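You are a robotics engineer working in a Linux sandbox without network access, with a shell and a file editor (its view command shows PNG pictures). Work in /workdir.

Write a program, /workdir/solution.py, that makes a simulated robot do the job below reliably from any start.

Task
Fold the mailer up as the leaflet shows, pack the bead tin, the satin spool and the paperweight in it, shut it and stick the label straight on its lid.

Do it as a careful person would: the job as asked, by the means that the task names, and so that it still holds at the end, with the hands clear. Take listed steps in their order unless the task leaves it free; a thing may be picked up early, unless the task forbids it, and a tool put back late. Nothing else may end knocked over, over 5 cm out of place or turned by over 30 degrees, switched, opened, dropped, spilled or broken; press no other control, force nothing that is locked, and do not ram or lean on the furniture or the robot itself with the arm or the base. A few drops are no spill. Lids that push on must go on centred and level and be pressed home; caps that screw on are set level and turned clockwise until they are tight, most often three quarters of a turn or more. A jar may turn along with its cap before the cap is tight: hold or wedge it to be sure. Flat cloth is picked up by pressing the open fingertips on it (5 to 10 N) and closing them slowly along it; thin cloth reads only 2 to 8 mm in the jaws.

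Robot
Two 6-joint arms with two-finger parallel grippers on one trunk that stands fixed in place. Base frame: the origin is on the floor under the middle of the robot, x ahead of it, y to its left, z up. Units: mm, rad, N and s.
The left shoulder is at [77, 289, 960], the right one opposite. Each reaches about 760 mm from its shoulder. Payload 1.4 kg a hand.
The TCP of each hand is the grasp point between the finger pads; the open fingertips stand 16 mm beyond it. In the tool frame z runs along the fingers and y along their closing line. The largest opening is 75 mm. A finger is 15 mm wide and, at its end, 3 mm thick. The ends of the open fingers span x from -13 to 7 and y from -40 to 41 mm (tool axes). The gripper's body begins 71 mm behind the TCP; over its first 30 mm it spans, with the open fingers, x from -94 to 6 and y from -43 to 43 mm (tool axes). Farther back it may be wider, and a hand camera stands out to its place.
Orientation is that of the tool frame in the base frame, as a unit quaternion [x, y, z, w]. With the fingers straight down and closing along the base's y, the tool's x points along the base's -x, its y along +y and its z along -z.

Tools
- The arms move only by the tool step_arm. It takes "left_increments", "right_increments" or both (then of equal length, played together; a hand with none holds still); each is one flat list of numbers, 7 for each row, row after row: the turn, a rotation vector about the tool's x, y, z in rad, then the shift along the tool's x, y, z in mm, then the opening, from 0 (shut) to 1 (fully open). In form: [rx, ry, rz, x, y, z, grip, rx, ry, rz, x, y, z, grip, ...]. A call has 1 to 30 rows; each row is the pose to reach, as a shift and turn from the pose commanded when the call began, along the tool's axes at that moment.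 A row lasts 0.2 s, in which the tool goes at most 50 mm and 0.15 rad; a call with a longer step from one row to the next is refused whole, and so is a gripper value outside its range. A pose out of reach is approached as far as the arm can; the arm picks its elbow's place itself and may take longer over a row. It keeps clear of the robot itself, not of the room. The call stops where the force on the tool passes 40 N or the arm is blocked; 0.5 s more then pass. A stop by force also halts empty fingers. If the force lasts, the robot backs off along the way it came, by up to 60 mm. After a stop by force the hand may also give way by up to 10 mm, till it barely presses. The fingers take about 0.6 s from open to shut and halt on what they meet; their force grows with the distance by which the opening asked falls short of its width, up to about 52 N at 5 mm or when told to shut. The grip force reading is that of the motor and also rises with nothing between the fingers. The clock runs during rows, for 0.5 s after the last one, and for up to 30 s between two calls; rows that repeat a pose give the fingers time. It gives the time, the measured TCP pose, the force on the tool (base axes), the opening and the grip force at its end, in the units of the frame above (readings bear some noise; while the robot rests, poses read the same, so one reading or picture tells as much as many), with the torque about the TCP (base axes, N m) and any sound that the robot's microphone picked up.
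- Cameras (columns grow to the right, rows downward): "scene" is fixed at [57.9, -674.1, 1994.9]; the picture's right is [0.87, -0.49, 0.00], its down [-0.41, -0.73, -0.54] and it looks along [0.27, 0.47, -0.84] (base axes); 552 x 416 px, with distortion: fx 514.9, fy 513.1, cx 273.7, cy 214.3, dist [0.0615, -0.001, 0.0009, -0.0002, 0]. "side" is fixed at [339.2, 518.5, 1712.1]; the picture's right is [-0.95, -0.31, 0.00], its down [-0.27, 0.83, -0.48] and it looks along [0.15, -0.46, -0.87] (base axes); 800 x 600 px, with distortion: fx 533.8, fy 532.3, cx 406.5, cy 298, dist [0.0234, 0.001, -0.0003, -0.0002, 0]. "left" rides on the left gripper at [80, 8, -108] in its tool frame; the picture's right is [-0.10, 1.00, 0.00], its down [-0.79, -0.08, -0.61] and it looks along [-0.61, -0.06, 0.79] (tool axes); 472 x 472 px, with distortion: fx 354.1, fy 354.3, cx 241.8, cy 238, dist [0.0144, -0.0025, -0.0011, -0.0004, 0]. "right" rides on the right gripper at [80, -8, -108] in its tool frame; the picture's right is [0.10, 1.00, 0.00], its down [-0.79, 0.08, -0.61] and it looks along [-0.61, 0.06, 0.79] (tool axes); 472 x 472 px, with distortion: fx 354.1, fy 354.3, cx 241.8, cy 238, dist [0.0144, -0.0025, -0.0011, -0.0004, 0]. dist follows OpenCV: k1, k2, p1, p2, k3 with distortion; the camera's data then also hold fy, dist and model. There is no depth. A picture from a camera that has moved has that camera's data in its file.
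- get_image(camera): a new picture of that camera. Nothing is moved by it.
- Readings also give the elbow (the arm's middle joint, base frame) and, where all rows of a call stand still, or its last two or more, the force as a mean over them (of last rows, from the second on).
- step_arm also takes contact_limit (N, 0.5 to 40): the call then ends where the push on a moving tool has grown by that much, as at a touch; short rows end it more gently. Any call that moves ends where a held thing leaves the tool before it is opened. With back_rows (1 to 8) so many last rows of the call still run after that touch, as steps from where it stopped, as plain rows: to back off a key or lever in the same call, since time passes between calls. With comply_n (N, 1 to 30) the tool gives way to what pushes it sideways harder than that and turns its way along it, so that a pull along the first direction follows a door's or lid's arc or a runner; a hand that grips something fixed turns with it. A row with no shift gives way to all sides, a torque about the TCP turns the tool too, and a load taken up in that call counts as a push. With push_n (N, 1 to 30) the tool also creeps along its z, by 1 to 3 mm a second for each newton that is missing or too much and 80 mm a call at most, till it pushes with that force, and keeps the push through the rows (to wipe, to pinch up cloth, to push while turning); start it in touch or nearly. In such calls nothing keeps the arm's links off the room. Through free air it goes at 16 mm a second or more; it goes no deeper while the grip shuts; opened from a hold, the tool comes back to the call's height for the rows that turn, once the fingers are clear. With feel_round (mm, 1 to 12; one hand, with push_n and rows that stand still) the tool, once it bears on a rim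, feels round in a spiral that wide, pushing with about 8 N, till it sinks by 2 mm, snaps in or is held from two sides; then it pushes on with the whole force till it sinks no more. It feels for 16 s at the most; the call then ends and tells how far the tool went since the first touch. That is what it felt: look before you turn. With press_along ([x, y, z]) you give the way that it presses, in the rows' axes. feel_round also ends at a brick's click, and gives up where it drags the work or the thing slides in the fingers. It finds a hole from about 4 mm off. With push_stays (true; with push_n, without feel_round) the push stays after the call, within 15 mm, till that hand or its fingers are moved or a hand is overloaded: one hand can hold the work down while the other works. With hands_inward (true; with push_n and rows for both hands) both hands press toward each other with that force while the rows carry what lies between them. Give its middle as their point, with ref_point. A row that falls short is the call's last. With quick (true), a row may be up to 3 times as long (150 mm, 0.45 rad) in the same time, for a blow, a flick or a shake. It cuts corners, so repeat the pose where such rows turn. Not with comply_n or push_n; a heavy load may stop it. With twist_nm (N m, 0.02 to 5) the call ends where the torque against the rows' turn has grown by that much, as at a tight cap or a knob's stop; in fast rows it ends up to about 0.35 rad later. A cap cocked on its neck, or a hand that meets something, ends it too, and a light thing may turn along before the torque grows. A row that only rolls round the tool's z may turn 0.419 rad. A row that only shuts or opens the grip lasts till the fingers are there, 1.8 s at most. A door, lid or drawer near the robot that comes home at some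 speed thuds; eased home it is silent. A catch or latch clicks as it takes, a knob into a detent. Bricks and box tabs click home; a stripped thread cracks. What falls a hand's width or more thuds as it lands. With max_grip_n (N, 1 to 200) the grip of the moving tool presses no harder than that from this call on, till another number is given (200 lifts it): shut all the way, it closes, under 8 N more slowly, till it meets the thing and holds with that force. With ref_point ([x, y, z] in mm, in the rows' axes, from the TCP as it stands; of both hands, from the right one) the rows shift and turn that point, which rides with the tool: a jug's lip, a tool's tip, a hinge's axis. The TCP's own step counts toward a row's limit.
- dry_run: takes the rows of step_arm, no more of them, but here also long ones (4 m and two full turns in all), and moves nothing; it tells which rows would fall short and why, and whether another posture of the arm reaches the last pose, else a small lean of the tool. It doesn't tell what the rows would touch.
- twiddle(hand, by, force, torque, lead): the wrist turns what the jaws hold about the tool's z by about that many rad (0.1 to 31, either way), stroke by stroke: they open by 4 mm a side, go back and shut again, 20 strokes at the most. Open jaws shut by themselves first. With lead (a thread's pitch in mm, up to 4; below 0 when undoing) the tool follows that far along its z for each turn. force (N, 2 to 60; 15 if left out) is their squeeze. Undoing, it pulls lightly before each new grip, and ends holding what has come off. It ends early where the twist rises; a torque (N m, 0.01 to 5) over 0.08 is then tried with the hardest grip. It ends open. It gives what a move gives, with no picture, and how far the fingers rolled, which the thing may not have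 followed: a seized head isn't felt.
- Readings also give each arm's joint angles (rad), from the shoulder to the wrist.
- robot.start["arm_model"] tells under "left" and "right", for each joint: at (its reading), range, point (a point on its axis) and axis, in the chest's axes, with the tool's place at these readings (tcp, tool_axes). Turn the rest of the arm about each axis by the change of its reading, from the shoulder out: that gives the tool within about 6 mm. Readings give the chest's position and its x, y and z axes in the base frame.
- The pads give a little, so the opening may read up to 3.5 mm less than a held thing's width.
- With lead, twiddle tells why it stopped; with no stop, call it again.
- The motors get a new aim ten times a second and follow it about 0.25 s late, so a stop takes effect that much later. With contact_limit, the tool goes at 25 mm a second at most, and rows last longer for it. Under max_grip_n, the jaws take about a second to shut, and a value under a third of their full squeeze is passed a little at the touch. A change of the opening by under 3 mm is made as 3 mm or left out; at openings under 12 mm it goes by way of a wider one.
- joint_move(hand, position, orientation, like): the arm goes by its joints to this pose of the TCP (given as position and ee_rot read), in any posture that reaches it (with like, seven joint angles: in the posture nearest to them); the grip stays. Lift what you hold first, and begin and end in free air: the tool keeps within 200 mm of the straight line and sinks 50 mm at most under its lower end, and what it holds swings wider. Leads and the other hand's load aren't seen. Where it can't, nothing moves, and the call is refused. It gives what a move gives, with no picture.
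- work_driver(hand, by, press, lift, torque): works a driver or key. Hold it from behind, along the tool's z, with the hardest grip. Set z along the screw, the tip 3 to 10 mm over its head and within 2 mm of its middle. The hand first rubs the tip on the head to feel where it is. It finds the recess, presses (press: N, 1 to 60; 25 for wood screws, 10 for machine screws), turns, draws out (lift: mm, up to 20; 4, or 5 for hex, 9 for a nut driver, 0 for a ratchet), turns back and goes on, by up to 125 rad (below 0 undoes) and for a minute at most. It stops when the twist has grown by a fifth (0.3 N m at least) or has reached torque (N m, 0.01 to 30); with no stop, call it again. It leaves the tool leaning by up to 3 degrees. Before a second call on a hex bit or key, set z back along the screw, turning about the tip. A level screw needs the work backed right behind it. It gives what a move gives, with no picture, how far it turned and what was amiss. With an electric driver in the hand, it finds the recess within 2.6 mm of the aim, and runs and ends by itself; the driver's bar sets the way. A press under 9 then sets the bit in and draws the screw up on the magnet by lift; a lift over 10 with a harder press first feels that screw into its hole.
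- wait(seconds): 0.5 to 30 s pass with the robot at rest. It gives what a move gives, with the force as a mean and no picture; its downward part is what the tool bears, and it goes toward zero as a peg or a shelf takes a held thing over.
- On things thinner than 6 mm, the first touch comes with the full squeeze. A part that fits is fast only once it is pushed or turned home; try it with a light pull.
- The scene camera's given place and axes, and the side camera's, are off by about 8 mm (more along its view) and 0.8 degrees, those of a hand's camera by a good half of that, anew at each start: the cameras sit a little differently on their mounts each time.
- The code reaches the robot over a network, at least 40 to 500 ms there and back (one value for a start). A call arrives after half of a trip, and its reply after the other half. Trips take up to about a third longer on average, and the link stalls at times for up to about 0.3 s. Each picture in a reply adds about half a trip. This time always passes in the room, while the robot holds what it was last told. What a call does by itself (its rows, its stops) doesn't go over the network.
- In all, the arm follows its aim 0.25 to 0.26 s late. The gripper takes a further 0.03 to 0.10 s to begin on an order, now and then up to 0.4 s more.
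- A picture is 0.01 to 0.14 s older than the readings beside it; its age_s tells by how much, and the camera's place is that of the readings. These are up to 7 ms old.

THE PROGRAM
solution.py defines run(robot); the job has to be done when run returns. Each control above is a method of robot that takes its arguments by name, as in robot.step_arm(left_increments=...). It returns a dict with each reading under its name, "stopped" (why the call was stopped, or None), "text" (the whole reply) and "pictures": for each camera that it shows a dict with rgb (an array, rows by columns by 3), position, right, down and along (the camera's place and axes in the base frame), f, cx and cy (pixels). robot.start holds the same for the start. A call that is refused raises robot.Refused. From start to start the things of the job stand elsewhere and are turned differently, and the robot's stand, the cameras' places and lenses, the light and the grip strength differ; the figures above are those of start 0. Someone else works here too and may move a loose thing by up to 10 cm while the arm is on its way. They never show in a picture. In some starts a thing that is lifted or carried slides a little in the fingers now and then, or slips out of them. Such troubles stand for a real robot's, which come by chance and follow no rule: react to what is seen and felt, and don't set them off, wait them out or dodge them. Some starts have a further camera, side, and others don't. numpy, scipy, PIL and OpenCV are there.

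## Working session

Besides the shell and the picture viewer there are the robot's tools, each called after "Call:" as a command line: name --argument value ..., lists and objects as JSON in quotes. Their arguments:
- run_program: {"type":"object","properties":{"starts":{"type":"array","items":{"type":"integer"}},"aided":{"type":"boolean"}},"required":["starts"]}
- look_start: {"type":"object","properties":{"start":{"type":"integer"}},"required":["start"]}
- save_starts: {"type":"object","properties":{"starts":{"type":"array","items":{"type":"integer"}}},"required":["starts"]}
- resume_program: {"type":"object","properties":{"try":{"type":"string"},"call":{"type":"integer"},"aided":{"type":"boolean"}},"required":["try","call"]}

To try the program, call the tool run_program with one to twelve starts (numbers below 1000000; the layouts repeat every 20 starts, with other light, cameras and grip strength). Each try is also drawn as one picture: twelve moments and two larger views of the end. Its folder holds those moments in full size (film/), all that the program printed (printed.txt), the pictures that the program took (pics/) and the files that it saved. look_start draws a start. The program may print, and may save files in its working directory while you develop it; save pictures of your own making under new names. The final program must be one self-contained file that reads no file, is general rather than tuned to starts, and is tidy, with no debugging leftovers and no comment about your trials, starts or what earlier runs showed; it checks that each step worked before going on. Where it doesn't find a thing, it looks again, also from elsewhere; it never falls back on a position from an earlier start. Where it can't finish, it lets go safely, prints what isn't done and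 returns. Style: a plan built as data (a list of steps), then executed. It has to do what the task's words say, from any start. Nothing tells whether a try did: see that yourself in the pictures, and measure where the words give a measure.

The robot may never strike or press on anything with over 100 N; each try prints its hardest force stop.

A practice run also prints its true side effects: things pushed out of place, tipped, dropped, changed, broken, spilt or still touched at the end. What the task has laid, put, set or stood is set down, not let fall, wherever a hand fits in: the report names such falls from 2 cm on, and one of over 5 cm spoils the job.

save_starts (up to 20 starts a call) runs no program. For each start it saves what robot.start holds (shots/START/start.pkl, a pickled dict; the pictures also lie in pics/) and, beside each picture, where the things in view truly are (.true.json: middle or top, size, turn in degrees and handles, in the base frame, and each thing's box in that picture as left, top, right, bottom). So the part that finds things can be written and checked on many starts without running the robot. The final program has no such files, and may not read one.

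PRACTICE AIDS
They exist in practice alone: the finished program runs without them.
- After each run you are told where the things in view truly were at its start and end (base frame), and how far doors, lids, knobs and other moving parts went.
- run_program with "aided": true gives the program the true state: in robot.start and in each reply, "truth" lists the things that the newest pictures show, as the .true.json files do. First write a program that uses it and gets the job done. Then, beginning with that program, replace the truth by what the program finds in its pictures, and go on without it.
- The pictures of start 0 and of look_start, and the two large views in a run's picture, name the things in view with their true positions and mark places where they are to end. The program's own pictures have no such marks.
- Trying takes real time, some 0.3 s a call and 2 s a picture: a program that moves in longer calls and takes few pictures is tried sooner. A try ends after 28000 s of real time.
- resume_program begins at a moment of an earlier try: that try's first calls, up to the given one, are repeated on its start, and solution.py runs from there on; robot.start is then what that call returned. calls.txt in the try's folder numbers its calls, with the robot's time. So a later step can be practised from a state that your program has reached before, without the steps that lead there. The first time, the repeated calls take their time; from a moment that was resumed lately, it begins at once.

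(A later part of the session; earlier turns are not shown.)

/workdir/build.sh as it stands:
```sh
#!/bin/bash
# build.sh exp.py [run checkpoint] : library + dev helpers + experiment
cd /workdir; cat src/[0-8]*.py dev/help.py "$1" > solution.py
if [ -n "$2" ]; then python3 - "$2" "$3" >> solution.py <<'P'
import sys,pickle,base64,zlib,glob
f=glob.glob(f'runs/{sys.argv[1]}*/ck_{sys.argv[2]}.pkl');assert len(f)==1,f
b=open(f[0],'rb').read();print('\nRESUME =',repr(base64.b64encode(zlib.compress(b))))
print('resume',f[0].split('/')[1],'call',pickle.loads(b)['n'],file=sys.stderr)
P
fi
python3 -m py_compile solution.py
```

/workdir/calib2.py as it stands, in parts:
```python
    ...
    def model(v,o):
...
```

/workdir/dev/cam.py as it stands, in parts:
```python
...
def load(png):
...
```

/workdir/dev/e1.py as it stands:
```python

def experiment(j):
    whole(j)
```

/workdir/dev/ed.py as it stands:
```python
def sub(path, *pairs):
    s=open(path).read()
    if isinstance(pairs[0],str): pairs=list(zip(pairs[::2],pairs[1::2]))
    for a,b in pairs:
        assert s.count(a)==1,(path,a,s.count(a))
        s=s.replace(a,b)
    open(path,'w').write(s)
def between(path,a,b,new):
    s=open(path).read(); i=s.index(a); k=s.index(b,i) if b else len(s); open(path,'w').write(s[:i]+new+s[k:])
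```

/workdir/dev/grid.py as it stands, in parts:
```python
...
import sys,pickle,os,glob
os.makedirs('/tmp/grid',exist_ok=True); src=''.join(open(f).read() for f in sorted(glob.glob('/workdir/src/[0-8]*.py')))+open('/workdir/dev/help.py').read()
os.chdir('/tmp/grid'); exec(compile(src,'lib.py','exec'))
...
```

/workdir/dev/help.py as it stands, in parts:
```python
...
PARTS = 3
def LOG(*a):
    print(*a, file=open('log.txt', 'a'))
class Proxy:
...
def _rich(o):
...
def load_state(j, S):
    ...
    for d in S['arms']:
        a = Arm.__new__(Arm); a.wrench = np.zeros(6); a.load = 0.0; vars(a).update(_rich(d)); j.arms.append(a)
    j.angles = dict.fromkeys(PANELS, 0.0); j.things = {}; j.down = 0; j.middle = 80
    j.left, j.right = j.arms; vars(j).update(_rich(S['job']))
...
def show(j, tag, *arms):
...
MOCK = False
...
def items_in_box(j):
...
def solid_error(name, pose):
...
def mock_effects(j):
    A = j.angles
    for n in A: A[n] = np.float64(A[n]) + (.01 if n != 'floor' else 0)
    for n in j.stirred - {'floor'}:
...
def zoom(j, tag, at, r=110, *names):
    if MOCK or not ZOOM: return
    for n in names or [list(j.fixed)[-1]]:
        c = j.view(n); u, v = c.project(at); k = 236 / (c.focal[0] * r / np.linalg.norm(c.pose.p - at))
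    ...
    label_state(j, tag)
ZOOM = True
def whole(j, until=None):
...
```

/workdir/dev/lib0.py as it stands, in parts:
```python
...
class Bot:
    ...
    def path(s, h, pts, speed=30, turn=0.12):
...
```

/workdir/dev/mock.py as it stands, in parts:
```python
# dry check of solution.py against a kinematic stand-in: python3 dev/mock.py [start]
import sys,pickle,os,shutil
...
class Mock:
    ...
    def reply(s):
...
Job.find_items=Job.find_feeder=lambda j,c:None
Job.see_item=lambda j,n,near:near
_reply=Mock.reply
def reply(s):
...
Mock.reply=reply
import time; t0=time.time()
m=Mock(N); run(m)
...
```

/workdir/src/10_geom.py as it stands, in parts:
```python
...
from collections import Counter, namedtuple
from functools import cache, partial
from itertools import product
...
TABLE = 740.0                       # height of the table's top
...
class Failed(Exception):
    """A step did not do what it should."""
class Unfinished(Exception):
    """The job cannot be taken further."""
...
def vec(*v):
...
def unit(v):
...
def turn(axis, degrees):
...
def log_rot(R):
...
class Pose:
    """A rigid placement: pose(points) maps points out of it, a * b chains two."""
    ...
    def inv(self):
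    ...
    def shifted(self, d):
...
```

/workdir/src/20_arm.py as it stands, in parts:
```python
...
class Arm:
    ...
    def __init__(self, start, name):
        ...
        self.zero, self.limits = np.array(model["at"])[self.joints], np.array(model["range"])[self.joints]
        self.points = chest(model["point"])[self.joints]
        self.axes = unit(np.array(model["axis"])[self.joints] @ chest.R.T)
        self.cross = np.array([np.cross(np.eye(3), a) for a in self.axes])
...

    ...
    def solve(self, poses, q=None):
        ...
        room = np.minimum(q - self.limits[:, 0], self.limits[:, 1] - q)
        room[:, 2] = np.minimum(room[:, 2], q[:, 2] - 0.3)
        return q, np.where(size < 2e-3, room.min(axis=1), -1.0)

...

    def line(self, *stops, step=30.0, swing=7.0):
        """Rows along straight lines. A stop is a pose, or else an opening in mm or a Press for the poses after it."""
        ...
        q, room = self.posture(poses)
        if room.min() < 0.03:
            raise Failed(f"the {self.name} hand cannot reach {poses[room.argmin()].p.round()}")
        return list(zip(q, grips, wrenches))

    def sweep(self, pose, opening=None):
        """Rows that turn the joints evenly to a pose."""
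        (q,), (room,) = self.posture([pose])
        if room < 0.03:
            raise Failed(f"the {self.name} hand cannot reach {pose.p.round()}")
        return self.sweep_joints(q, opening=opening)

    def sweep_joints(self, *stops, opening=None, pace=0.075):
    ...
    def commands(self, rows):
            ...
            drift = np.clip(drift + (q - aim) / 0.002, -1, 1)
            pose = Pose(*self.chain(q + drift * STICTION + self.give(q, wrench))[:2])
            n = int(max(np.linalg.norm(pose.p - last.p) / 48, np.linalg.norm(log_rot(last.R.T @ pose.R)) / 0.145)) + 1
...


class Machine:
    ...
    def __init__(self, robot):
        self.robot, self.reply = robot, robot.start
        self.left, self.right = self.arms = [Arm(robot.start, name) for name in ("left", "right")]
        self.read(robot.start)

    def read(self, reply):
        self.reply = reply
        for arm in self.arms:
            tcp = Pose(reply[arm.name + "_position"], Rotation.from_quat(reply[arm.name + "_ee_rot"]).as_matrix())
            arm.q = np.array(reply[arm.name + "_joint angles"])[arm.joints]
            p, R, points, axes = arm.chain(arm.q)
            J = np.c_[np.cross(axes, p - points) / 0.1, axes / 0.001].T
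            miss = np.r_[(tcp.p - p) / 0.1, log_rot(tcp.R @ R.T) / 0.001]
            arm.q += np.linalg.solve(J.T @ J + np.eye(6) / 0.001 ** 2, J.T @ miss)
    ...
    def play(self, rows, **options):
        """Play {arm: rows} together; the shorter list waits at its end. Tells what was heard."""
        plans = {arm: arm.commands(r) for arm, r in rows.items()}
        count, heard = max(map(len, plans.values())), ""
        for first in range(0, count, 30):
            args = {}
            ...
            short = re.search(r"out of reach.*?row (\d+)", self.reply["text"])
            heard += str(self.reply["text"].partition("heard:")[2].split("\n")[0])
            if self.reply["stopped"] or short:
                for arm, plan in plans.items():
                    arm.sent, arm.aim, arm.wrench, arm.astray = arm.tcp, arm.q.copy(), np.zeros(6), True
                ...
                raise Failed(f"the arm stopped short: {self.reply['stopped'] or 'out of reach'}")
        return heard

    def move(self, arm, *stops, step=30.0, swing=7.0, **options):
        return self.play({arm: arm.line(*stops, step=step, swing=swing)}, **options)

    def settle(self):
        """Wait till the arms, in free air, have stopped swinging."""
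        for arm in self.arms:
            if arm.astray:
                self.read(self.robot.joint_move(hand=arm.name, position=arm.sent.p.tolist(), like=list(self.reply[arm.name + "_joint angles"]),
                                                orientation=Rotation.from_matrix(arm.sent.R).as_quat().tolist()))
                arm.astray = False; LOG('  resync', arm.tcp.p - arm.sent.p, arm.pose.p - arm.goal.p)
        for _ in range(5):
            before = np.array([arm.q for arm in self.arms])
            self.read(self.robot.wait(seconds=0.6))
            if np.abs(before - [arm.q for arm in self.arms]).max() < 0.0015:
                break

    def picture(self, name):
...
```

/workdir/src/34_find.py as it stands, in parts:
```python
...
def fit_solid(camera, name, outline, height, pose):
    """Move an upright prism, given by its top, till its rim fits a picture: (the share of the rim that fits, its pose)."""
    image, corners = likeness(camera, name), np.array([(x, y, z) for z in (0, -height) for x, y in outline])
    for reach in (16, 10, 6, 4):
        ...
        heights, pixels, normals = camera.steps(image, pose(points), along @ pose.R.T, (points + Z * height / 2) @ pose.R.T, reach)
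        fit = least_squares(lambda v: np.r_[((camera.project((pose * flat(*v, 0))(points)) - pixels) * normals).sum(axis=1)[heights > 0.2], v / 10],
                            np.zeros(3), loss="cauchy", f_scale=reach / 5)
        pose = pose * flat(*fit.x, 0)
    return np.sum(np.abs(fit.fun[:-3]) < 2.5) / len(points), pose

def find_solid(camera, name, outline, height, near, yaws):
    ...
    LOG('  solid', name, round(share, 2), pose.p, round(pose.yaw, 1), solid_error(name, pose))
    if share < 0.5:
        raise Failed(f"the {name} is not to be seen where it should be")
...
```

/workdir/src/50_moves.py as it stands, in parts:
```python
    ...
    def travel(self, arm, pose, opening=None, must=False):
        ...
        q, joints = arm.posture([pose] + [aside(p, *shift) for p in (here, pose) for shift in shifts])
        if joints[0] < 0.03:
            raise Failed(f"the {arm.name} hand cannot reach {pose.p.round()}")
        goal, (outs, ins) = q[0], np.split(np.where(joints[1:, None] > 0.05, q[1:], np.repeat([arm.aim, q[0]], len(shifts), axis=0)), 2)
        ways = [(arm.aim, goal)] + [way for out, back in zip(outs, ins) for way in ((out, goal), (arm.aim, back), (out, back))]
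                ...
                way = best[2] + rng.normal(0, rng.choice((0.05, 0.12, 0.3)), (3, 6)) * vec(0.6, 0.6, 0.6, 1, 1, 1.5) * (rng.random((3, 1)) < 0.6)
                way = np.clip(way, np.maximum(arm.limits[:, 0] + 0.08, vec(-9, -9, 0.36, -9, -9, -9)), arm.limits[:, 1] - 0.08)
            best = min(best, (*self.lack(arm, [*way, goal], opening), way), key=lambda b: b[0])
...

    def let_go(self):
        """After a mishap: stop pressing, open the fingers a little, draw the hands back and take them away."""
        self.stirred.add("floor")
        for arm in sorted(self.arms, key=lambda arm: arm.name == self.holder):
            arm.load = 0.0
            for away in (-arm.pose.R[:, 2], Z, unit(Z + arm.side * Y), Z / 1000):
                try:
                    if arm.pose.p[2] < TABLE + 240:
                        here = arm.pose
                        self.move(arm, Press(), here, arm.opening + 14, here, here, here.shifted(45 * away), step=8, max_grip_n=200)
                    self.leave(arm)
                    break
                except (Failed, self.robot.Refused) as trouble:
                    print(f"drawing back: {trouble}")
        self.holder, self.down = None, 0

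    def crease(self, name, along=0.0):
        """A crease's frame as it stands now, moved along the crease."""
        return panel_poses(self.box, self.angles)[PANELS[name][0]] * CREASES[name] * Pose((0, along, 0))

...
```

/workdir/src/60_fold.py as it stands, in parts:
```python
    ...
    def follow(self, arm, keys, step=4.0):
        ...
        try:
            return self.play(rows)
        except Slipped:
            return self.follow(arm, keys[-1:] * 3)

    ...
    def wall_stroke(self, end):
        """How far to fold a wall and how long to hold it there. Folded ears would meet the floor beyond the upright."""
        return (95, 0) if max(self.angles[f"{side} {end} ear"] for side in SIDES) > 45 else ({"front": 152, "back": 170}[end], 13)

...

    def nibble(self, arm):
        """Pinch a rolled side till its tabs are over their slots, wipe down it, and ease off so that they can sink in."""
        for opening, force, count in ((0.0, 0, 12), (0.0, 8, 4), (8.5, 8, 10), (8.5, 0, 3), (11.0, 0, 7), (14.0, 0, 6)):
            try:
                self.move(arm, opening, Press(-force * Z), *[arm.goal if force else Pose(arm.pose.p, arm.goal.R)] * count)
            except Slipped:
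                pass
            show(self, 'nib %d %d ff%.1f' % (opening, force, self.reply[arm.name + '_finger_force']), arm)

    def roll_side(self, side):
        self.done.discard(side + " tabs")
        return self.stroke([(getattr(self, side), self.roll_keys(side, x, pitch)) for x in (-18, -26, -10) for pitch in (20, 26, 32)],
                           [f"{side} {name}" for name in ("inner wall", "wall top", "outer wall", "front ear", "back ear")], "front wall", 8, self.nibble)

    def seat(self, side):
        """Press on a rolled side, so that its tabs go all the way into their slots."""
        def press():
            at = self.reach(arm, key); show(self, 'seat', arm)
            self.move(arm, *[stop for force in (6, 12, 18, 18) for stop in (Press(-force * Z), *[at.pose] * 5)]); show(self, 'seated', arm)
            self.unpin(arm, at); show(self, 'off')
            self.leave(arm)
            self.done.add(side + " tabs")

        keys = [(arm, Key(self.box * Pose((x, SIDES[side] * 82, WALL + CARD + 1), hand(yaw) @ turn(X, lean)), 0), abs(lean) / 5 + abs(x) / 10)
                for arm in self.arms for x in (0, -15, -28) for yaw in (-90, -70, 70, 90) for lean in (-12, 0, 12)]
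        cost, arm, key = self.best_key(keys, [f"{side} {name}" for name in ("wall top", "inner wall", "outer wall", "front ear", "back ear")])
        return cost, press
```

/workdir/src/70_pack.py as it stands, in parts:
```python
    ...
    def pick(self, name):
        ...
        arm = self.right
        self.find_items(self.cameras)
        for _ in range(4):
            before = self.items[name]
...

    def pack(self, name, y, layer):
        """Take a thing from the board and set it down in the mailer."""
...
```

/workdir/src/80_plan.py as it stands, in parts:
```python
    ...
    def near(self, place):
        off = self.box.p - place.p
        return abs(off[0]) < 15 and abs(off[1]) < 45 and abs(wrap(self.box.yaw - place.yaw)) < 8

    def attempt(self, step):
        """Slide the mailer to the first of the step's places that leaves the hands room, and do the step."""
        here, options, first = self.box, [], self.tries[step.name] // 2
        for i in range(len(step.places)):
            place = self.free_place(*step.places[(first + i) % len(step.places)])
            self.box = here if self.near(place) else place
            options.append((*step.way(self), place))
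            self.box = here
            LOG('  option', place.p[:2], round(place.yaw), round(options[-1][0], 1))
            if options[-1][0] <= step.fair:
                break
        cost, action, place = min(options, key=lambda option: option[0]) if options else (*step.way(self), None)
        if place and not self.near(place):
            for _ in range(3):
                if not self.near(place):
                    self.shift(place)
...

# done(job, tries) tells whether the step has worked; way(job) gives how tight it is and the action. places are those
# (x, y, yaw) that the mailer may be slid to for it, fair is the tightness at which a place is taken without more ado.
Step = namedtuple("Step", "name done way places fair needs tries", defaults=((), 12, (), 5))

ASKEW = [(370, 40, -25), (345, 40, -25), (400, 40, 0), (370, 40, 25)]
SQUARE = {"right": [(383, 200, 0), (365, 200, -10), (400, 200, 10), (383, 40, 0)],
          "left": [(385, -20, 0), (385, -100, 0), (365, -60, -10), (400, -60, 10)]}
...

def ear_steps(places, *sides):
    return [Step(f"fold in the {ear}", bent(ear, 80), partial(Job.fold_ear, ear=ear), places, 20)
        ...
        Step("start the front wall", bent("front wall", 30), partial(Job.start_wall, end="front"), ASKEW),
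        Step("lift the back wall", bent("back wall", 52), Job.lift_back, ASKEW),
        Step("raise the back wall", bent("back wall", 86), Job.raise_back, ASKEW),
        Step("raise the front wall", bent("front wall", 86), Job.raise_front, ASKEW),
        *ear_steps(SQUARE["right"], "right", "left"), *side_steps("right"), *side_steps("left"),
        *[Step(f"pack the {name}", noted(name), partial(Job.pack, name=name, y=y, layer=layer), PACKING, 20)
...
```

```bash
cd /workdir && python3 - <<'E'
import sys; sys.path.insert(0,'dev')
from ed import *
# --- arms: lean rather than fail; keep the commands inside the joints' range; count clicks
sub('src/20_arm.py',
'''        self.points = chest(model["point"])[self.joints]
''','''        self.limits[2, 0] = max(self.limits[2, 0], 0.3)      # the elbow is never to be straight
        self.points = chest(model["point"])[self.joints]
''',
'''        room[:, 2] = np.minimum(room[:, 2], q[:, 2] - 0.3)
''','',
'''    def line(self, *stops''','''    def nearest(self, pose, q):
        """Joint readings, off their ends, that bring the fingertips to a pose with the hand leaning as little as may be."""
        def miss(q):
            p, R = self.true_chain(q)[:2]
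            return np.r_[p - pose.p, 40 * log_rot(pose.R @ R.T)]

        bounds = (self.limits + (0.04, -0.04)).T
        fit = least_squares(miss, np.clip(q, *bounds), bounds=bounds)
        if np.linalg.norm(fit.fun) > 10:
            raise Failed(f"the {self.name} hand cannot reach {pose.p.round()}")
        return fit.x

    def line(self, *stops''',
'''        if room.min() < 0.03:
            raise Failed(f"the {self.name} hand cannot reach {poses[room.argmin()].p.round()}")
        return list(zip(q, grips, wrenches))
''','''        for i in np.nonzero(room < 0.04)[0]:
            q[i] = self.nearest(poses[i], q[i - 1] if i else self.aim)
        return list(zip(q, grips, wrenches))
''',
'''        (q,), (room,) = self.posture([pose])
        if room < 0.03:
            raise Failed(f"the {self.name} hand cannot reach {pose.p.round()}")
        return self.sweep_joints(q, opening=opening)
''','''        (q,), (room,) = self.posture([pose])
        return self.sweep_joints(q if room > 0.04 else self.nearest(pose, q), opening=opening)
''',
'''self.chain(q + drift * STICTION + self.give(q, wrench))[:2])''','''self.chain(np.clip(q + drift * STICTION + self.give(q, wrench), *(self.limits + (0.015, -0.015)).T))[:2])''',
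'''        self.robot, self.reply = robot, robot.start
''','''        self.robot, self.reply, self.clicks = robot, robot.start, 0
''',
'''the shorter list waits at its end. Tells what was heard."""''','''the shorter list waits at its end."""''',
'''        count, heard = max(map(len, plans.values())), ""
''','''        count = max(map(len, plans.values()))
''',
'''            heard += str(self.reply["text"].partition("heard:")[2].split("\\n")[0])
''','''            self.clicks += self.reply["text"].partition("heard:")[2].split("\\n")[0].count("click")
''',
'''        return heard
''','',
'''        return self.play({arm: arm.line(*stops, step=step, swing=swing)}, **options)
''','''        self.play({arm: arm.line(*stops, step=step, swing=swing)}, **options)

    def press_on(self, arm, *stops, **options):
        """A move in which what the fingers touch may leave them."""
        with suppress(Slipped):
            self.move(arm, *stops, **options)

    def regain(self, arm):
        """After a stop, make sure of the pose that is commanded."""
        if arm.astray:
            pose = Pose(*arm.chain(np.clip(arm.q, *(arm.limits + (0.05, -0.05)).T))[:2])
            self.read(self.robot.joint_move(hand=arm.name, position=pose.p.tolist(), like=list(self.reply[arm.name + "_joint angles"]),
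                                            orientation=Rotation.from_matrix(pose.R).as_quat().tolist()))
            arm.sent, arm.aim, arm.astray = pose, arm.q.copy(), False; LOG('  resync', arm.tcp.p - arm.sent.p)
''',
'''        for arm in self.arms:
            if arm.astray:
                self.read(self.robot.joint_move(hand=arm.name, position=arm.sent.p.tolist(), like=list(self.reply[arm.name + "_joint angles"]),
                                                orientation=Rotation.from_matrix(arm.sent.R).as_quat().tolist()))
                arm.astray = False; LOG('  resync', arm.tcp.p - arm.sent.p, arm.pose.p - arm.goal.p)
''','''        for arm in self.arms:
            with suppress(self.robot.Refused):
                self.regain(arm)
''')
sub('src/10_geom.py','from functools import','from contextlib import suppress\nfrom functools import')
sub('src/50_moves.py','''        if joints[0] < 0.03:
            raise Failed(f"the {arm.name} hand cannot reach {pose.p.round()}")
        goal, (outs, ins) = q[0], np''','''        if joints[0] < 0.04:
            q[0] = arm.nearest(pose, q[0])
        goal, (outs, ins) = q[0], np''',
'''np.clip(way, np.maximum(arm.limits[:, 0] + 0.08, vec(-9, -9, 0.36, -9, -9, -9)), arm.limits[:, 1] - 0.08)''','''np.clip(way, *(arm.limits + (0.08, -0.08)).T)''')
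between('src/50_moves.py','    def let_go(self):','    def crease(','''    def let_go(self):
        """After a mishap: stop pressing, open the fingers a little, draw the hands back and take them away."""
        self.stirred.add("floor")
        for way in (lambda arm: -arm.pose.R[:, 2], lambda arm: Z, lambda arm: unit(Z + arm.side * Y), lambda arm: arm.side * Y):
            for arm in sorted(self.arms, key=lambda arm: arm.name == self.holder):
                try:
                    if arm.pose.p[2] < TABLE + 240 and not self.resting(arm):
                        arm.load, here = 0.0, arm.pose
                        self.press_on(arm, Press(), here, arm.opening + 14, *[here] * 3, max_grip_n=200)
                        self.move(arm, here.shifted(45 * way(arm)), step=8)
                    with suppress(self.robot.Refused):
                        self.regain(arm)
                    if not self.resting(arm):
                        self.leave(arm)
                except (Failed, self.robot.Refused) as trouble:
                    print(f"drawing back: {trouble}"); LOG('!!  back', trouble)
        self.holder, self.down = None, 0

''')
# --- tabs
between('src/60_fold.py','    def nibble(self, arm):','    def seat(','''    def nibble(self, arm):
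        """Pinch a rolled side till its tabs are over their slots, ease off, and rock it till they click in."""
        clicks = self.clicks
        self.press_on(arm, 0.0, Press(), *[arm.goal] * 6, max_grip_n=200); show(self, 'pinch', arm)
        if arm.opening > 6:
            self.press_on(arm, 0.0, *[arm.goal] * 4, max_grip_n=4)
            for force in (0, 4, 4, 7, 7):
                if self.clicks < clicks + 2:
                    at = Pose(arm.pose.p, arm.goal.R)
                    self.press_on(arm, Press(-force * Z), *[at * hinge(PAD, Y, a) for a in (6, -6, 6, -6, 0)], swing=3); show(self, 'rock', arm)
        self.press_on(arm, Press(), *[Pose(arm.pose.p, arm.goal.R)] * 2)
        self.press_on(arm, 14.0, *[arm.goal] * 5, max_grip_n=200)
        if self.clicks > clicks:
            self.done.add(arm.name + " tabs")

    def side_stroke(self, side, strokes):
        self.done -= {side + " tabs", side + " seated"}
        return self.stroke([(getattr(self, side), strokes(side, x, pitch)) for x in (-18, -26, -10) for pitch in (20, 26, 32)],
                           [f"{side} {name}" for name in ("inner wall", "wall top", "outer wall", "front ear", "back ear")], "front wall", 8, self.nibble)

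    def roll_side(self, side):
        return self.side_stroke(side, self.roll_keys)

    def pinch_keys(self, side, x, pitch):
        """Come down astride a side that is rolled, but whose tabs are not in."""
        R = self.box.R @ turn(Z, 90 * SIDES[side]) @ hand(-90 * SIDES[side]) @ turn(Y, -pitch)
        key = Key(Pose(self.box((x, SIDES[side] * 84, 30)), R), 30, angles=self.flap_angles(side, 90, 180))
        keys = [key.backed(60), key.backed(40), key.backed(20), key, key.backed(0), key.backed(60)]
        key.peak = True
        return keys

    def pinch_side(self, side):
        return self.side_stroke(side, self.pinch_keys)

''')
sub('src/60_fold.py','''            self.done.add(side + " tabs")

        keys''','''            self.done.add(side + " seated")

        keys''',
'''        return (95, 0) if max''','''        return ({"front": 97, "back": 93}[end], 0) if max''',
'''            return self.play(rows)
        except Slipped:
            return self.follow''','''            self.play(rows)
        except Slipped:
            self.follow''')
sub('src/34_find.py','''.sum(axis=1)[heights > 0.2], v / 10],
                            np.zeros(3), loss="cauchy", f_scale=reach / 5)
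        pose = pose * flat(*fit.x, 0)
    return np.sum(np.abs(fit.fun[:-3]) < 2.5) / len(points), pose''','''.sum(axis=1)[heights > 0.2] - v[3], v / 10],
                            np.zeros(4), loss="cauchy", f_scale=reach / 5)
        pose = pose * flat(*fit.x[:3], 0)
    return np.sum(np.abs(fit.fun[:-4]) < 2.5) / len(points), pose''','(pose * flat(*v, 0))(points)','(pose * flat(*v[:3], 0))(points)',
'''(the share of the rim that fits, its pose)."""''','''(the share of the rim that fits, its pose).
    Rounded edges may make it look smaller all round."""''','if share < 0.5:','if share < 0.4:')
# --- plan
between('src/80_plan.py','    def attempt(self, step):','        cost, action, place = min(','''    def attempt(self, step):
        """Slide the mailer to the first of the step's places that leaves the hands room, and do the step."""
        here, options, first = self.box, [], self.tries[step.name] // 2
        for i in range(len(step.places)):
            place = step.places[(first + i) % len(step.places)]
            place = here if place is HERE else self.free_place(*place)
            self.box = here if self.near(place) else place
            if all(self.box is not option[3] for option in options):
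                options.append((*step.way(self), place, self.box))
                LOG('  option', place.p[:2], round(place.yaw), round(options[-1][0], 1))
            self.box = here
            if options[-1][0] <= step.fair:
                break
''')
sub('src/80_plan.py','cost, action, place = min(options, key=lambda option: option[0]) if options else (*step.way(self), None)','cost, action, place, _ = min(options, key=lambda option: option[0])',
'if place and not self.near(place):','if not self.near(place):','defaults=((), 12, (), 5)','defaults=([HERE], 12, (), 5)',
'''# done(job, tries) tells''','''HERE = None
# done(job, tries) tells''')
between('src/80_plan.py','SQUARE = {','NEAR =','''EARS = {"right back": [HERE, (390, 160, -10), (400, 120, 0), (375, 100, -18)], "left back": [HERE, (400, 40, 20), (385, 20, 10), (400, 100, 28)],
        "right front": [HERE, (400, 120, 15), (385, 120, 0)], "left front": [HERE, (400, 40, 0), (385, 40, -12)]}
SQUARE = {"right": [(397, 200, -10), (408, 160, -10), (385, 200, 5), (390, 0, 20)],
          "left": [(380, 60, -20), (385, 160, -10), (395, 0, -20), (405, -40, 18)]}
''')
between('src/80_plan.py','def ear_steps(','FLAPS =','''def ear_steps(*sides):
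    return [Step(f"fold in the {ear} ear", bent(ear + " ear", 80), partial(Job.fold_ear, ear=ear + " ear"), EARS[ear], 11)
            for end in ("back", "front") for side in sides for ear in [f"{side} {end}"]]


def side_steps(side):
    places = SQUARE[side]
    start = Step(f"crease the {side} side", lambda job, tries: job.rolled(side) >= 25 - tries, partial(Job.start_side, side=side), [HERE, *places], 12)
    walls = [Step("square the back wall", bent("back wall", 86), Job.raise_back, [HERE, *places, *ASKEW], 20, tries=7),
             Step("square the front wall", bent("front wall", 86), Job.raise_front, [HERE, *places, *ASKEW], 14, tries=7)]
    roll = Step(f"roll the {side} side", lambda job, tries: job.locked(side), partial(Job.roll_side, side=side), places, 10,
                [start, *ear_steps(side), *walls])
    click = Step(f"lock the {side} tabs", lambda job, tries: job.locked(side) and (side + " tabs" in job.done or tries >= 3),
                 partial(Job.pinch_side, side=side), [HERE, *places], 14, [roll])
    return [roll, click, Step(f"seat the {side} tabs", lambda job, tries: job.locked(side) and side + " seated" in job.done,
                              partial(Job.seat, side=side), [HERE, *places], 14, [roll, click])]


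''')
sub('src/80_plan.py','''        Step("lift the back wall"''','''        Step("lift the front wall", bent("front wall", 70), Job.raise_front, ASKEW),
        Step("lift the back wall"''','*ear_steps(SQUARE["right"], "right", "left")','*ear_steps("right", "left")')
sub('dev/help.py','j.down = 0; j.middle = 80','j.down = 0; j.clicks = 0')
E
grep -n "limits" src/*.py | cut -c1-160; python3 - <<'E'
import pickle; s=pickle.load(open('/workdir/shots/0/start.pkl','rb')); print(s['arm_model']['left']['range'])
E
```

```text
src/20_arm.py:58:        self.zero, self.limits = np.array(model["at"])[self.joints], np.array(model["range"])[self.joints]
src/20_arm.py:59:        self.limits[2, 0] = max(self.limits[2, 0], 0.3)      # the elbow is never to be straight
src/20_arm.py:145:        room = np.minimum(q - self.limits[:, 0], self.limits[:, 1] - q)
src/20_arm.py:161:        bounds = (self.limits + (0.04, -0.04)).T
src/20_arm.py:206:            pose = Pose(*self.chain(np.clip(q + drift * STICTION + self.give(q, wrench), *(self.limits + (0.015, -0.015)).T))[:2])
src/20_arm.py:267:            pose = Pose(*arm.chain(np.clip(arm.q, *(arm.limits + (0.05, -0.05)).T))[:2])
src/50_moves.py:62:                way = np.clip(way, *(arm.limits + (0.08, -0.08)).T)
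[[-2.58309, 3.01942], [-1.53589, 2.05949], [0.0, 0.0], [0.03491, 3.05433], [-1.53589, 1.53589], [0.03491, 3.10669], [-2.05949, 2.05949]]
```

```bash
cd /workdir && python3 - <<'E'
import sys; sys.path.insert(0,'dev')
from ed import *
sub('dev/help.py',"a.load = 0.0; vars(a).update(_rich(d));","a.load = 0.0; vars(a).update(_rich(d)); a.limits[2, 0] = .3;",
"""def LOG(*a):
""","""T0, CAP = __import__('time').time(), 62
def LOG(*a):
    if a[0] == '##' and __import__('time').time() - T0 > 60 * CAP: raise Unfinished('time cap')
""")
sub('src/70_pack.py','''        self.find_items(self.cameras)
        for _ in range(4):''','''        for _ in range(4):''')
between('src/70_pack.py','    def pack(self',None,'''    def in_mailer(self, points):
        return np.all(np.abs(self.box.inv()(points)[..., :2]) < (HALF_X, HALF_Y), axis=-1)

    def set_down(self, name, place, rim, over):
        """Lower what the right hand holds into the mailer till it rests, and let go. If it slips, it lies under the hand."""
        arm, near = self.right, place.shifted(12 * Z)
        try:
            self.travel(arm, over)
            self.move(arm, rim, near, near, step=8); show(self, 'over', arm)
            down = place.shifted(near.p - arm.pose.p)
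            self.move(arm, down, down.shifted(-3 * Z), down.shifted(-3 * Z), step=3); show(self, 'down', arm)
        finally:
            arm.load, self.items[name] = 0.0, flat(*arm.pose.p[:2], 0, TABLE + ITEM)
        self.move(arm, arm.opening + 9, *[arm.goal] * 3, down.shifted(rim.p - place.p), over, OPENING, over, over, step=10, max_grip_n=200); show(self, 'out', arm)

    def pack(self, name, y, layer):
        """Take a thing from the board, set it down in the mailer, and look that it is there."""
        def put():
            self.find_items(self.cameras)
            if self.in_mailer(self.items[name].p):
                self.things.pop(name, None)
                self.travel(arm, over, OPENING)
            else:
                self.pick(name)
                self.set_down(name, place, rim, over)
            self.settle()
            score, _ = spot([self.view(arm.name)], name, place.p[2] + 12, closed(26 * np.array(ROUND)), [0], 10, self.in_mailer); LOG('  packed', name, round(score, 2), solid_error(name, _)); items_in_box(self)
            if score > 0.08 or self.tries["pack the " + name] >= 2:
                self.done.add(name)

        arm, place = self.right, self.box * Pose((-2, y, CARD + ITEM * layer + 6), hand(90) @ STOOP)
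        rim, over = place.shifted((64 - ITEM * layer) * Z), place.shifted(self.box.R @ vec(-10, 0, 82 - ITEM * layer))
        room = self.rate(arm, [Key(pose, 56) for pose in (place, place.towards(rim, 0.5), rim, over)], ["floor"])
        LOG('  place', room)
        return 16 - min(16, room[0]), put
''')
sub('dev/mock.py',"Job.see_item=","spot=lambda *a:(1,None)\nJob.see_item=")
E
cat >> dev/mock.py <<'E'
E
python3 - <<'E'
import sys; sys.path.insert(0,'/workdir/dev')
from ed import *
sub('/workdir/dev/mock.py',"import time; t0","""_nib=Job.nibble
def nib(j,arm):
    _nib(j,arm); j.done.add(arm.name+' tabs')
Job.nibble=nib
import time; t0""")
E
export OMP_NUM_THREADS=1 OPENBLAS_NUM_THREADS=1; ./build.sh dev/e1.py; (MD=/tmp/mock1 python3 dev/mock.py 15 &  MD=/tmp/mock2 python3 dev/mock.py 9; wait); ./sum.sh /tmp/mock1 | sed 's/ > [^;]*;/;/g'; ./sum.sh /tmp/mock2 | sed 's/ > [^;]*;/;/g'
```

```text
EXC
mock 9 t 0 cpu 0 Traceback (most recent call last):
  File "solution.py", line 2206, in run
  File "solution.py", line 2350, in experiment
  File "solution.py", line 2344, in whole
  File "solution.py", line 2045, in work
  File "solution.py", line 2019, in attempt
  File "solution.py", line 2010, in near
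AttributeError: 'NoneType' object has no attribute 'p'


EXC
mock 15 t 0 cpu 0 Traceback (most recent call last):
  File "solution.py", line 2206, in run
  File "solution.py", line 2350, in experiment
  File "solution.py", line 2344, in whole
  File "solution.py", line 2045, in work
  File "solution.py", line 2019, in attempt
  File "solution.py", line 2010, in near
AttributeError: 'NoneType' object has no attribute 'p'


== /tmp/mock1

== /tmp/mock2
```

```bash
cd /workdir && python3 - <<'E'
import sys; sys.path.insert(0,'dev')
from ed import *
sub('src/80_plan.py','''        off = self.box.p - place.p
''','''        if place is self.box:
            return True
        off = self.box.p - place.p
''')
E
export OMP_NUM_THREADS=1 OPENBLAS_NUM_THREADS=1; ./build.sh dev/e1.py; (MD=/tmp/mock1 python3 dev/mock.py 15 &  MD=/tmp/mock2 python3 dev/mock.py 9; wait); ./sum.sh /tmp/mock1 | sed 's/ > [^;]*;/;/g'; ./sum.sh /tmp/mock2 | sed 's/ > [^;]*;/;/g'
```

```text
EXC
mock 9 t 0 cpu 0 Traceback (most recent call last):
  File "solution.py", line 2208, in run
  File "solution.py", line 2352, in experiment
  File "solution.py", line 2346, in whole
  File "solution.py", line 2047, in work
  File "solution.py", line 2024, in attempt
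AttributeError: 'NoneType' object has no attribute 'p'


EXC
mock 15 t 0 cpu 0 Traceback (most recent call last):
  File "solution.py", line 2208, in run
  File "solution.py", line 2352, in experiment
  File "solution.py", line 2346, in whole
  File "solution.py", line 2047, in work
  File "solution.py", line 2024, in attempt
AttributeError: 'NoneType' object has no attribute 'p'


== /tmp/mock1

== /tmp/mock2
```

```bash
cd /workdir && sed -i "s/LOG('  option', place.p\[:2\], round(place.yaw), /LOG('  option', place and place.p[:2], place and round(place.yaw), /" src/80_plan.py
export OMP_NUM_THREADS=1 OPENBLAS_NUM_THREADS=1; ./build.sh dev/e1.py; (MD=/tmp/mock1 python3 dev/mock.py 15 &  MD=/tmp/mock2 python3 dev/mock.py 9; wait); ./sum.sh /tmp/mock1 | sed 's/ > [^;]*;/;/g'; ./sum.sh /tmp/mock2 | sed 's/ > [^;]*;/;/g'
```

```text
END 25 tries 1338.8
mock 9 t 1339 cpu 132 ok
END 25 tries 1373.9999999999993
mock 15 t 1374 cpu 149 ok
== /tmp/mock1
start back wall@3 c6 SL; start front wall@37 c10; lift front wall@61 c2 travel right 4 trunk 68; lift back wall@80 c1; raise back wall@96 c51 c1 DR; right back ear@123 c11 c9 DR; left back ear@151 c11 c40 c13 c44; right front ear@169 c5; left front ear@187 c4; crease right side@205 c14 c14 c12 DR; roll right side@229 c10 c10 c11 c0; seat right tabs@265 c2; crease left side@274 c18 c11 DR; roll left side@298 cinf cinf cinf c17 DR; seat left tabs@338 c1; pack paperweight@347 c14 DR; pack satin spool@373 c18; pack bead tin@388 c11; fold tuck flap@404 c17 DR; fold left wing@434 c2; fold right wing@455 c3; shut lid@476 c6 DR travel right 3 tuck 10; lay label on lid@507 c7; press label on@525 c0 END cpu 143 > 
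== /tmp/mock2
start back wall@3 c9 SL; start front wall@40 c11; lift front wall@64 c3; lift back wall@80 c1; raise back wall@95 c1; right back ear@111 c40 c8 DR; left back ear@139 c15 c27 c42 c27; right front ear@157 c7; left front ear@175 c4; crease right side@193 c21 c14 c14 cinf SL; roll right side@220 c7; seat right tabs@256 c1; crease left side@265 c32 c10 DR; roll left side@289 c0; seat left tabs@319 c1; pack paperweight@328 c12 DR; pack satin spool@354 c15; pack bead tin@369 c11; fold tuck flap@385 c17 DR; fold left wing@415 c2; fold right wing@436 c3; shut lid@457 c6 DR; lay label on lid@488 c7; press label on@505 c0 END cpu 127 > 
```

```bash
cd /workdir && f(){ awk -v p="$2" '/^##/{on=($0~p)} on' $1/log.txt | grep -E "option|stroke|push|place|shift" | sed -E "s/np.float64//g; s/([0-9]\.[0-9])[0-9]{4,}/\1/g; s/\['(left|right) inner wall[^]]*\]//" | cut -c1-200; }; f /tmp/mock1 'roll the left'; f /tmp/mock1 'left back ear'; f /tmp/mock2 'left back ear'; f /tmp/mock1 'pack the'; f /tmp/mock2 'crease the right'
```

```text
  stroke  (-inf,) () [(-23, 'feeder', 6), (-23, 'feeder', 7), (-23, 'feeder', 8), (-24, 'feeder', 0), (-24, 'feeder', 1), (-24, 'feeder', 2)]
  option [380.  10.] -20 inf
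  stroke  (-inf,) () [(-36, 'feeder', 6), (-36, 'feeder', 7), (-36, 'feeder', 8), (-37, 'feeder', 0), (-37, 'feeder', 1), (-37, 'feeder', 2)]
  option [375.  30.] -10 inf
  stroke  (-inf,) () [(-21, 'feeder', 6), (-21, 'feeder', 7), (-21, 'feeder', 8), (-23, 'feeder', 0), (-23, 'feeder', 1), (-23, 'feeder', 2)]
  option [395.   0.] -20 inf
  stroke  ((-1.2), 1) ((14.4), 'feeder') [(14, 'feeder', 1), (14, 'front wall', 3), (11, 'feeder', 7), (11, 'feeder', 8), (10, 'front wall', 2), (10, 'tuck', 0)]
  option [405. -40.] 18 17.3
 shift [405. -40.] 18 drag 13
  stroke  ((-1.3), 1) ((14.4), 'feeder') [(14, 'feeder', 1), (14, 'front wall', 3), (11, 'feeder', 7), (11, 'feeder', 8), (10, 'front wall', 2), (10, 'tuck', 0)]
  push left back ear 150 [(10.6), inf] 11.1 ('left back ear', (0, 0), (12.8)) ('left', ((3.8), 'feeder'), 'slant', [15, 2, 2, 2, 2, 2, 2])
  option [390.  10.] -10 11.1
  push left back ear 150 [(40.1), inf] 40.4 ('left back ear', (0, 0), (13.5)) ('left', ((-5.2), 'feeder'), 'slant', [11, 21, 2, 1, 2, 1, 2])
  option [400.  30.] 20 40.4
  push left back ear 150 [(13.1), inf] 13.4 ('left back ear', (0, 0), (13.3)) ('left', ((5.3), 'left lid wing'), 'slant', [2, 4, 2, 1, 2, 1, 1])
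  option [385.   0.] 10 13.4
  push left back ear 150 [(44.4), inf] 44.8 ('left back ear', (0, 0), (13.3)) ('left', ((-8.8), 'left lid wing'), 'slant', [45, 2, 1, 1, 2, 1, 1])
  option [400.  70.] 28 44.8
  push left back ear 150 [(14.6), inf] 15.2 ('left back ear', (0, 0), (12.6)) ('left', ((6.6), 'feeder'), 'slant', [6, 21, 2, 2, 2, 2, 2])
  option [370. 210.] -10 15.2
  push left back ear 150 [(27.0), inf] 27.2 ('left back ear', (0, 0), (13.7)) ('left', ((-2.7), 'left lid wing'), 'slant', [35, 4, 2, 1, 2, 2, 2])
  option [400. 210.] 20 27.3
  push left back ear 150 [(42.1), inf] 42.3 ('left back ear', (0, 0), (13.5)) ('left', ((-8.9), 'feeder'), 'slant', [35, 21, 2, 2, 2, 2, 2])
  option [385. 210.] 10 42.4
  push left back ear 150 [(26.0), inf] 27.0 ('left back ear', (0, 0), (11.5)) ('left', ((-2.7), 'left lid wing'), 'slant', [35, 2, 1, 1, 2, 1, 1])
  option [400. 210.] 28 27.0
  place ((1.3), 'tuck')
  option [360.  70.] -28 14.6
 shift [360.  70.] -28 drag 10
  place ((1.2), 'tuck')
  place ((-2.5), 'tuck')
  option [360.  70.] -28 18.6
  place ((4.0), 'tuck')
  option [360.  70.] -28 11.9
  stroke  ((-5.3), 1) ((3.9), 'right lid wing') [(6, 'right lid wing', 2), (4, 'right lid wing', 1), (0, 'right lid wing', 0)]
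  option [370. 210.] -10 21.4
  stroke  ((1.7), 2) ((5.7), 'right lid wing') [(6, 'right lid wing', 2), (4, 'right lid wing', 1), (0, 'right lid wing', 0)]
  option [408. 200.] -10 14.3
  stroke  ((1.7), 2) ((5.7), 'right lid wing') [(6, 'right lid wing', 2), (4, 'right lid wing', 1), (0, 'right lid wing', 0)]
  option [385. 210.] 5 14.3
  stroke  (-inf,) () [(-100, 'reach', 0), (-100, 'reach', 1), (-100, 'reach', 2)]
  option [390. 210.] 20 inf
 shift [408. 200.] -10 slide 0
  stroke  ((1.7), 2) ((5.7), 'right lid wing') [(6, 'right lid wing', 2), (4, 'right lid wing', 1), (0, 'right lid wing', 0)]
```

```bash
cd /workdir && python3 - <<'E'
import sys; sys.path.insert(0,'dev')
from ed import *
between('src/80_plan.py','SQUARE = {','NEAR =','''SQUARE = {"right": [(397, 200, -10), (408, 160, -10), (385, 200, 5), (410, 60, -15), (390, 0, 20), (372, -40, 20), (400, 120, 20)],
          "left": [(380, 60, -20), (385, 160, -10), (395, 0, -20), (380, -50, -24), (400, -100, 12), (405, -40, 18), (360, 100, -20)]}
''')
sub('src/80_plan.py','partial(Job.start_side, side=side), [HERE, *places], 12)','partial(Job.start_side, side=side), [HERE, *places], 15)')
sub('dev/help.py','ZOOM = True','ZOOM = False')
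sub('dev/help.py','''    if MOCK or not ZOOM: return
''','''    if MOCK: return
''')
E
./build.sh dev/e1.py
```

```text
(no output)
```

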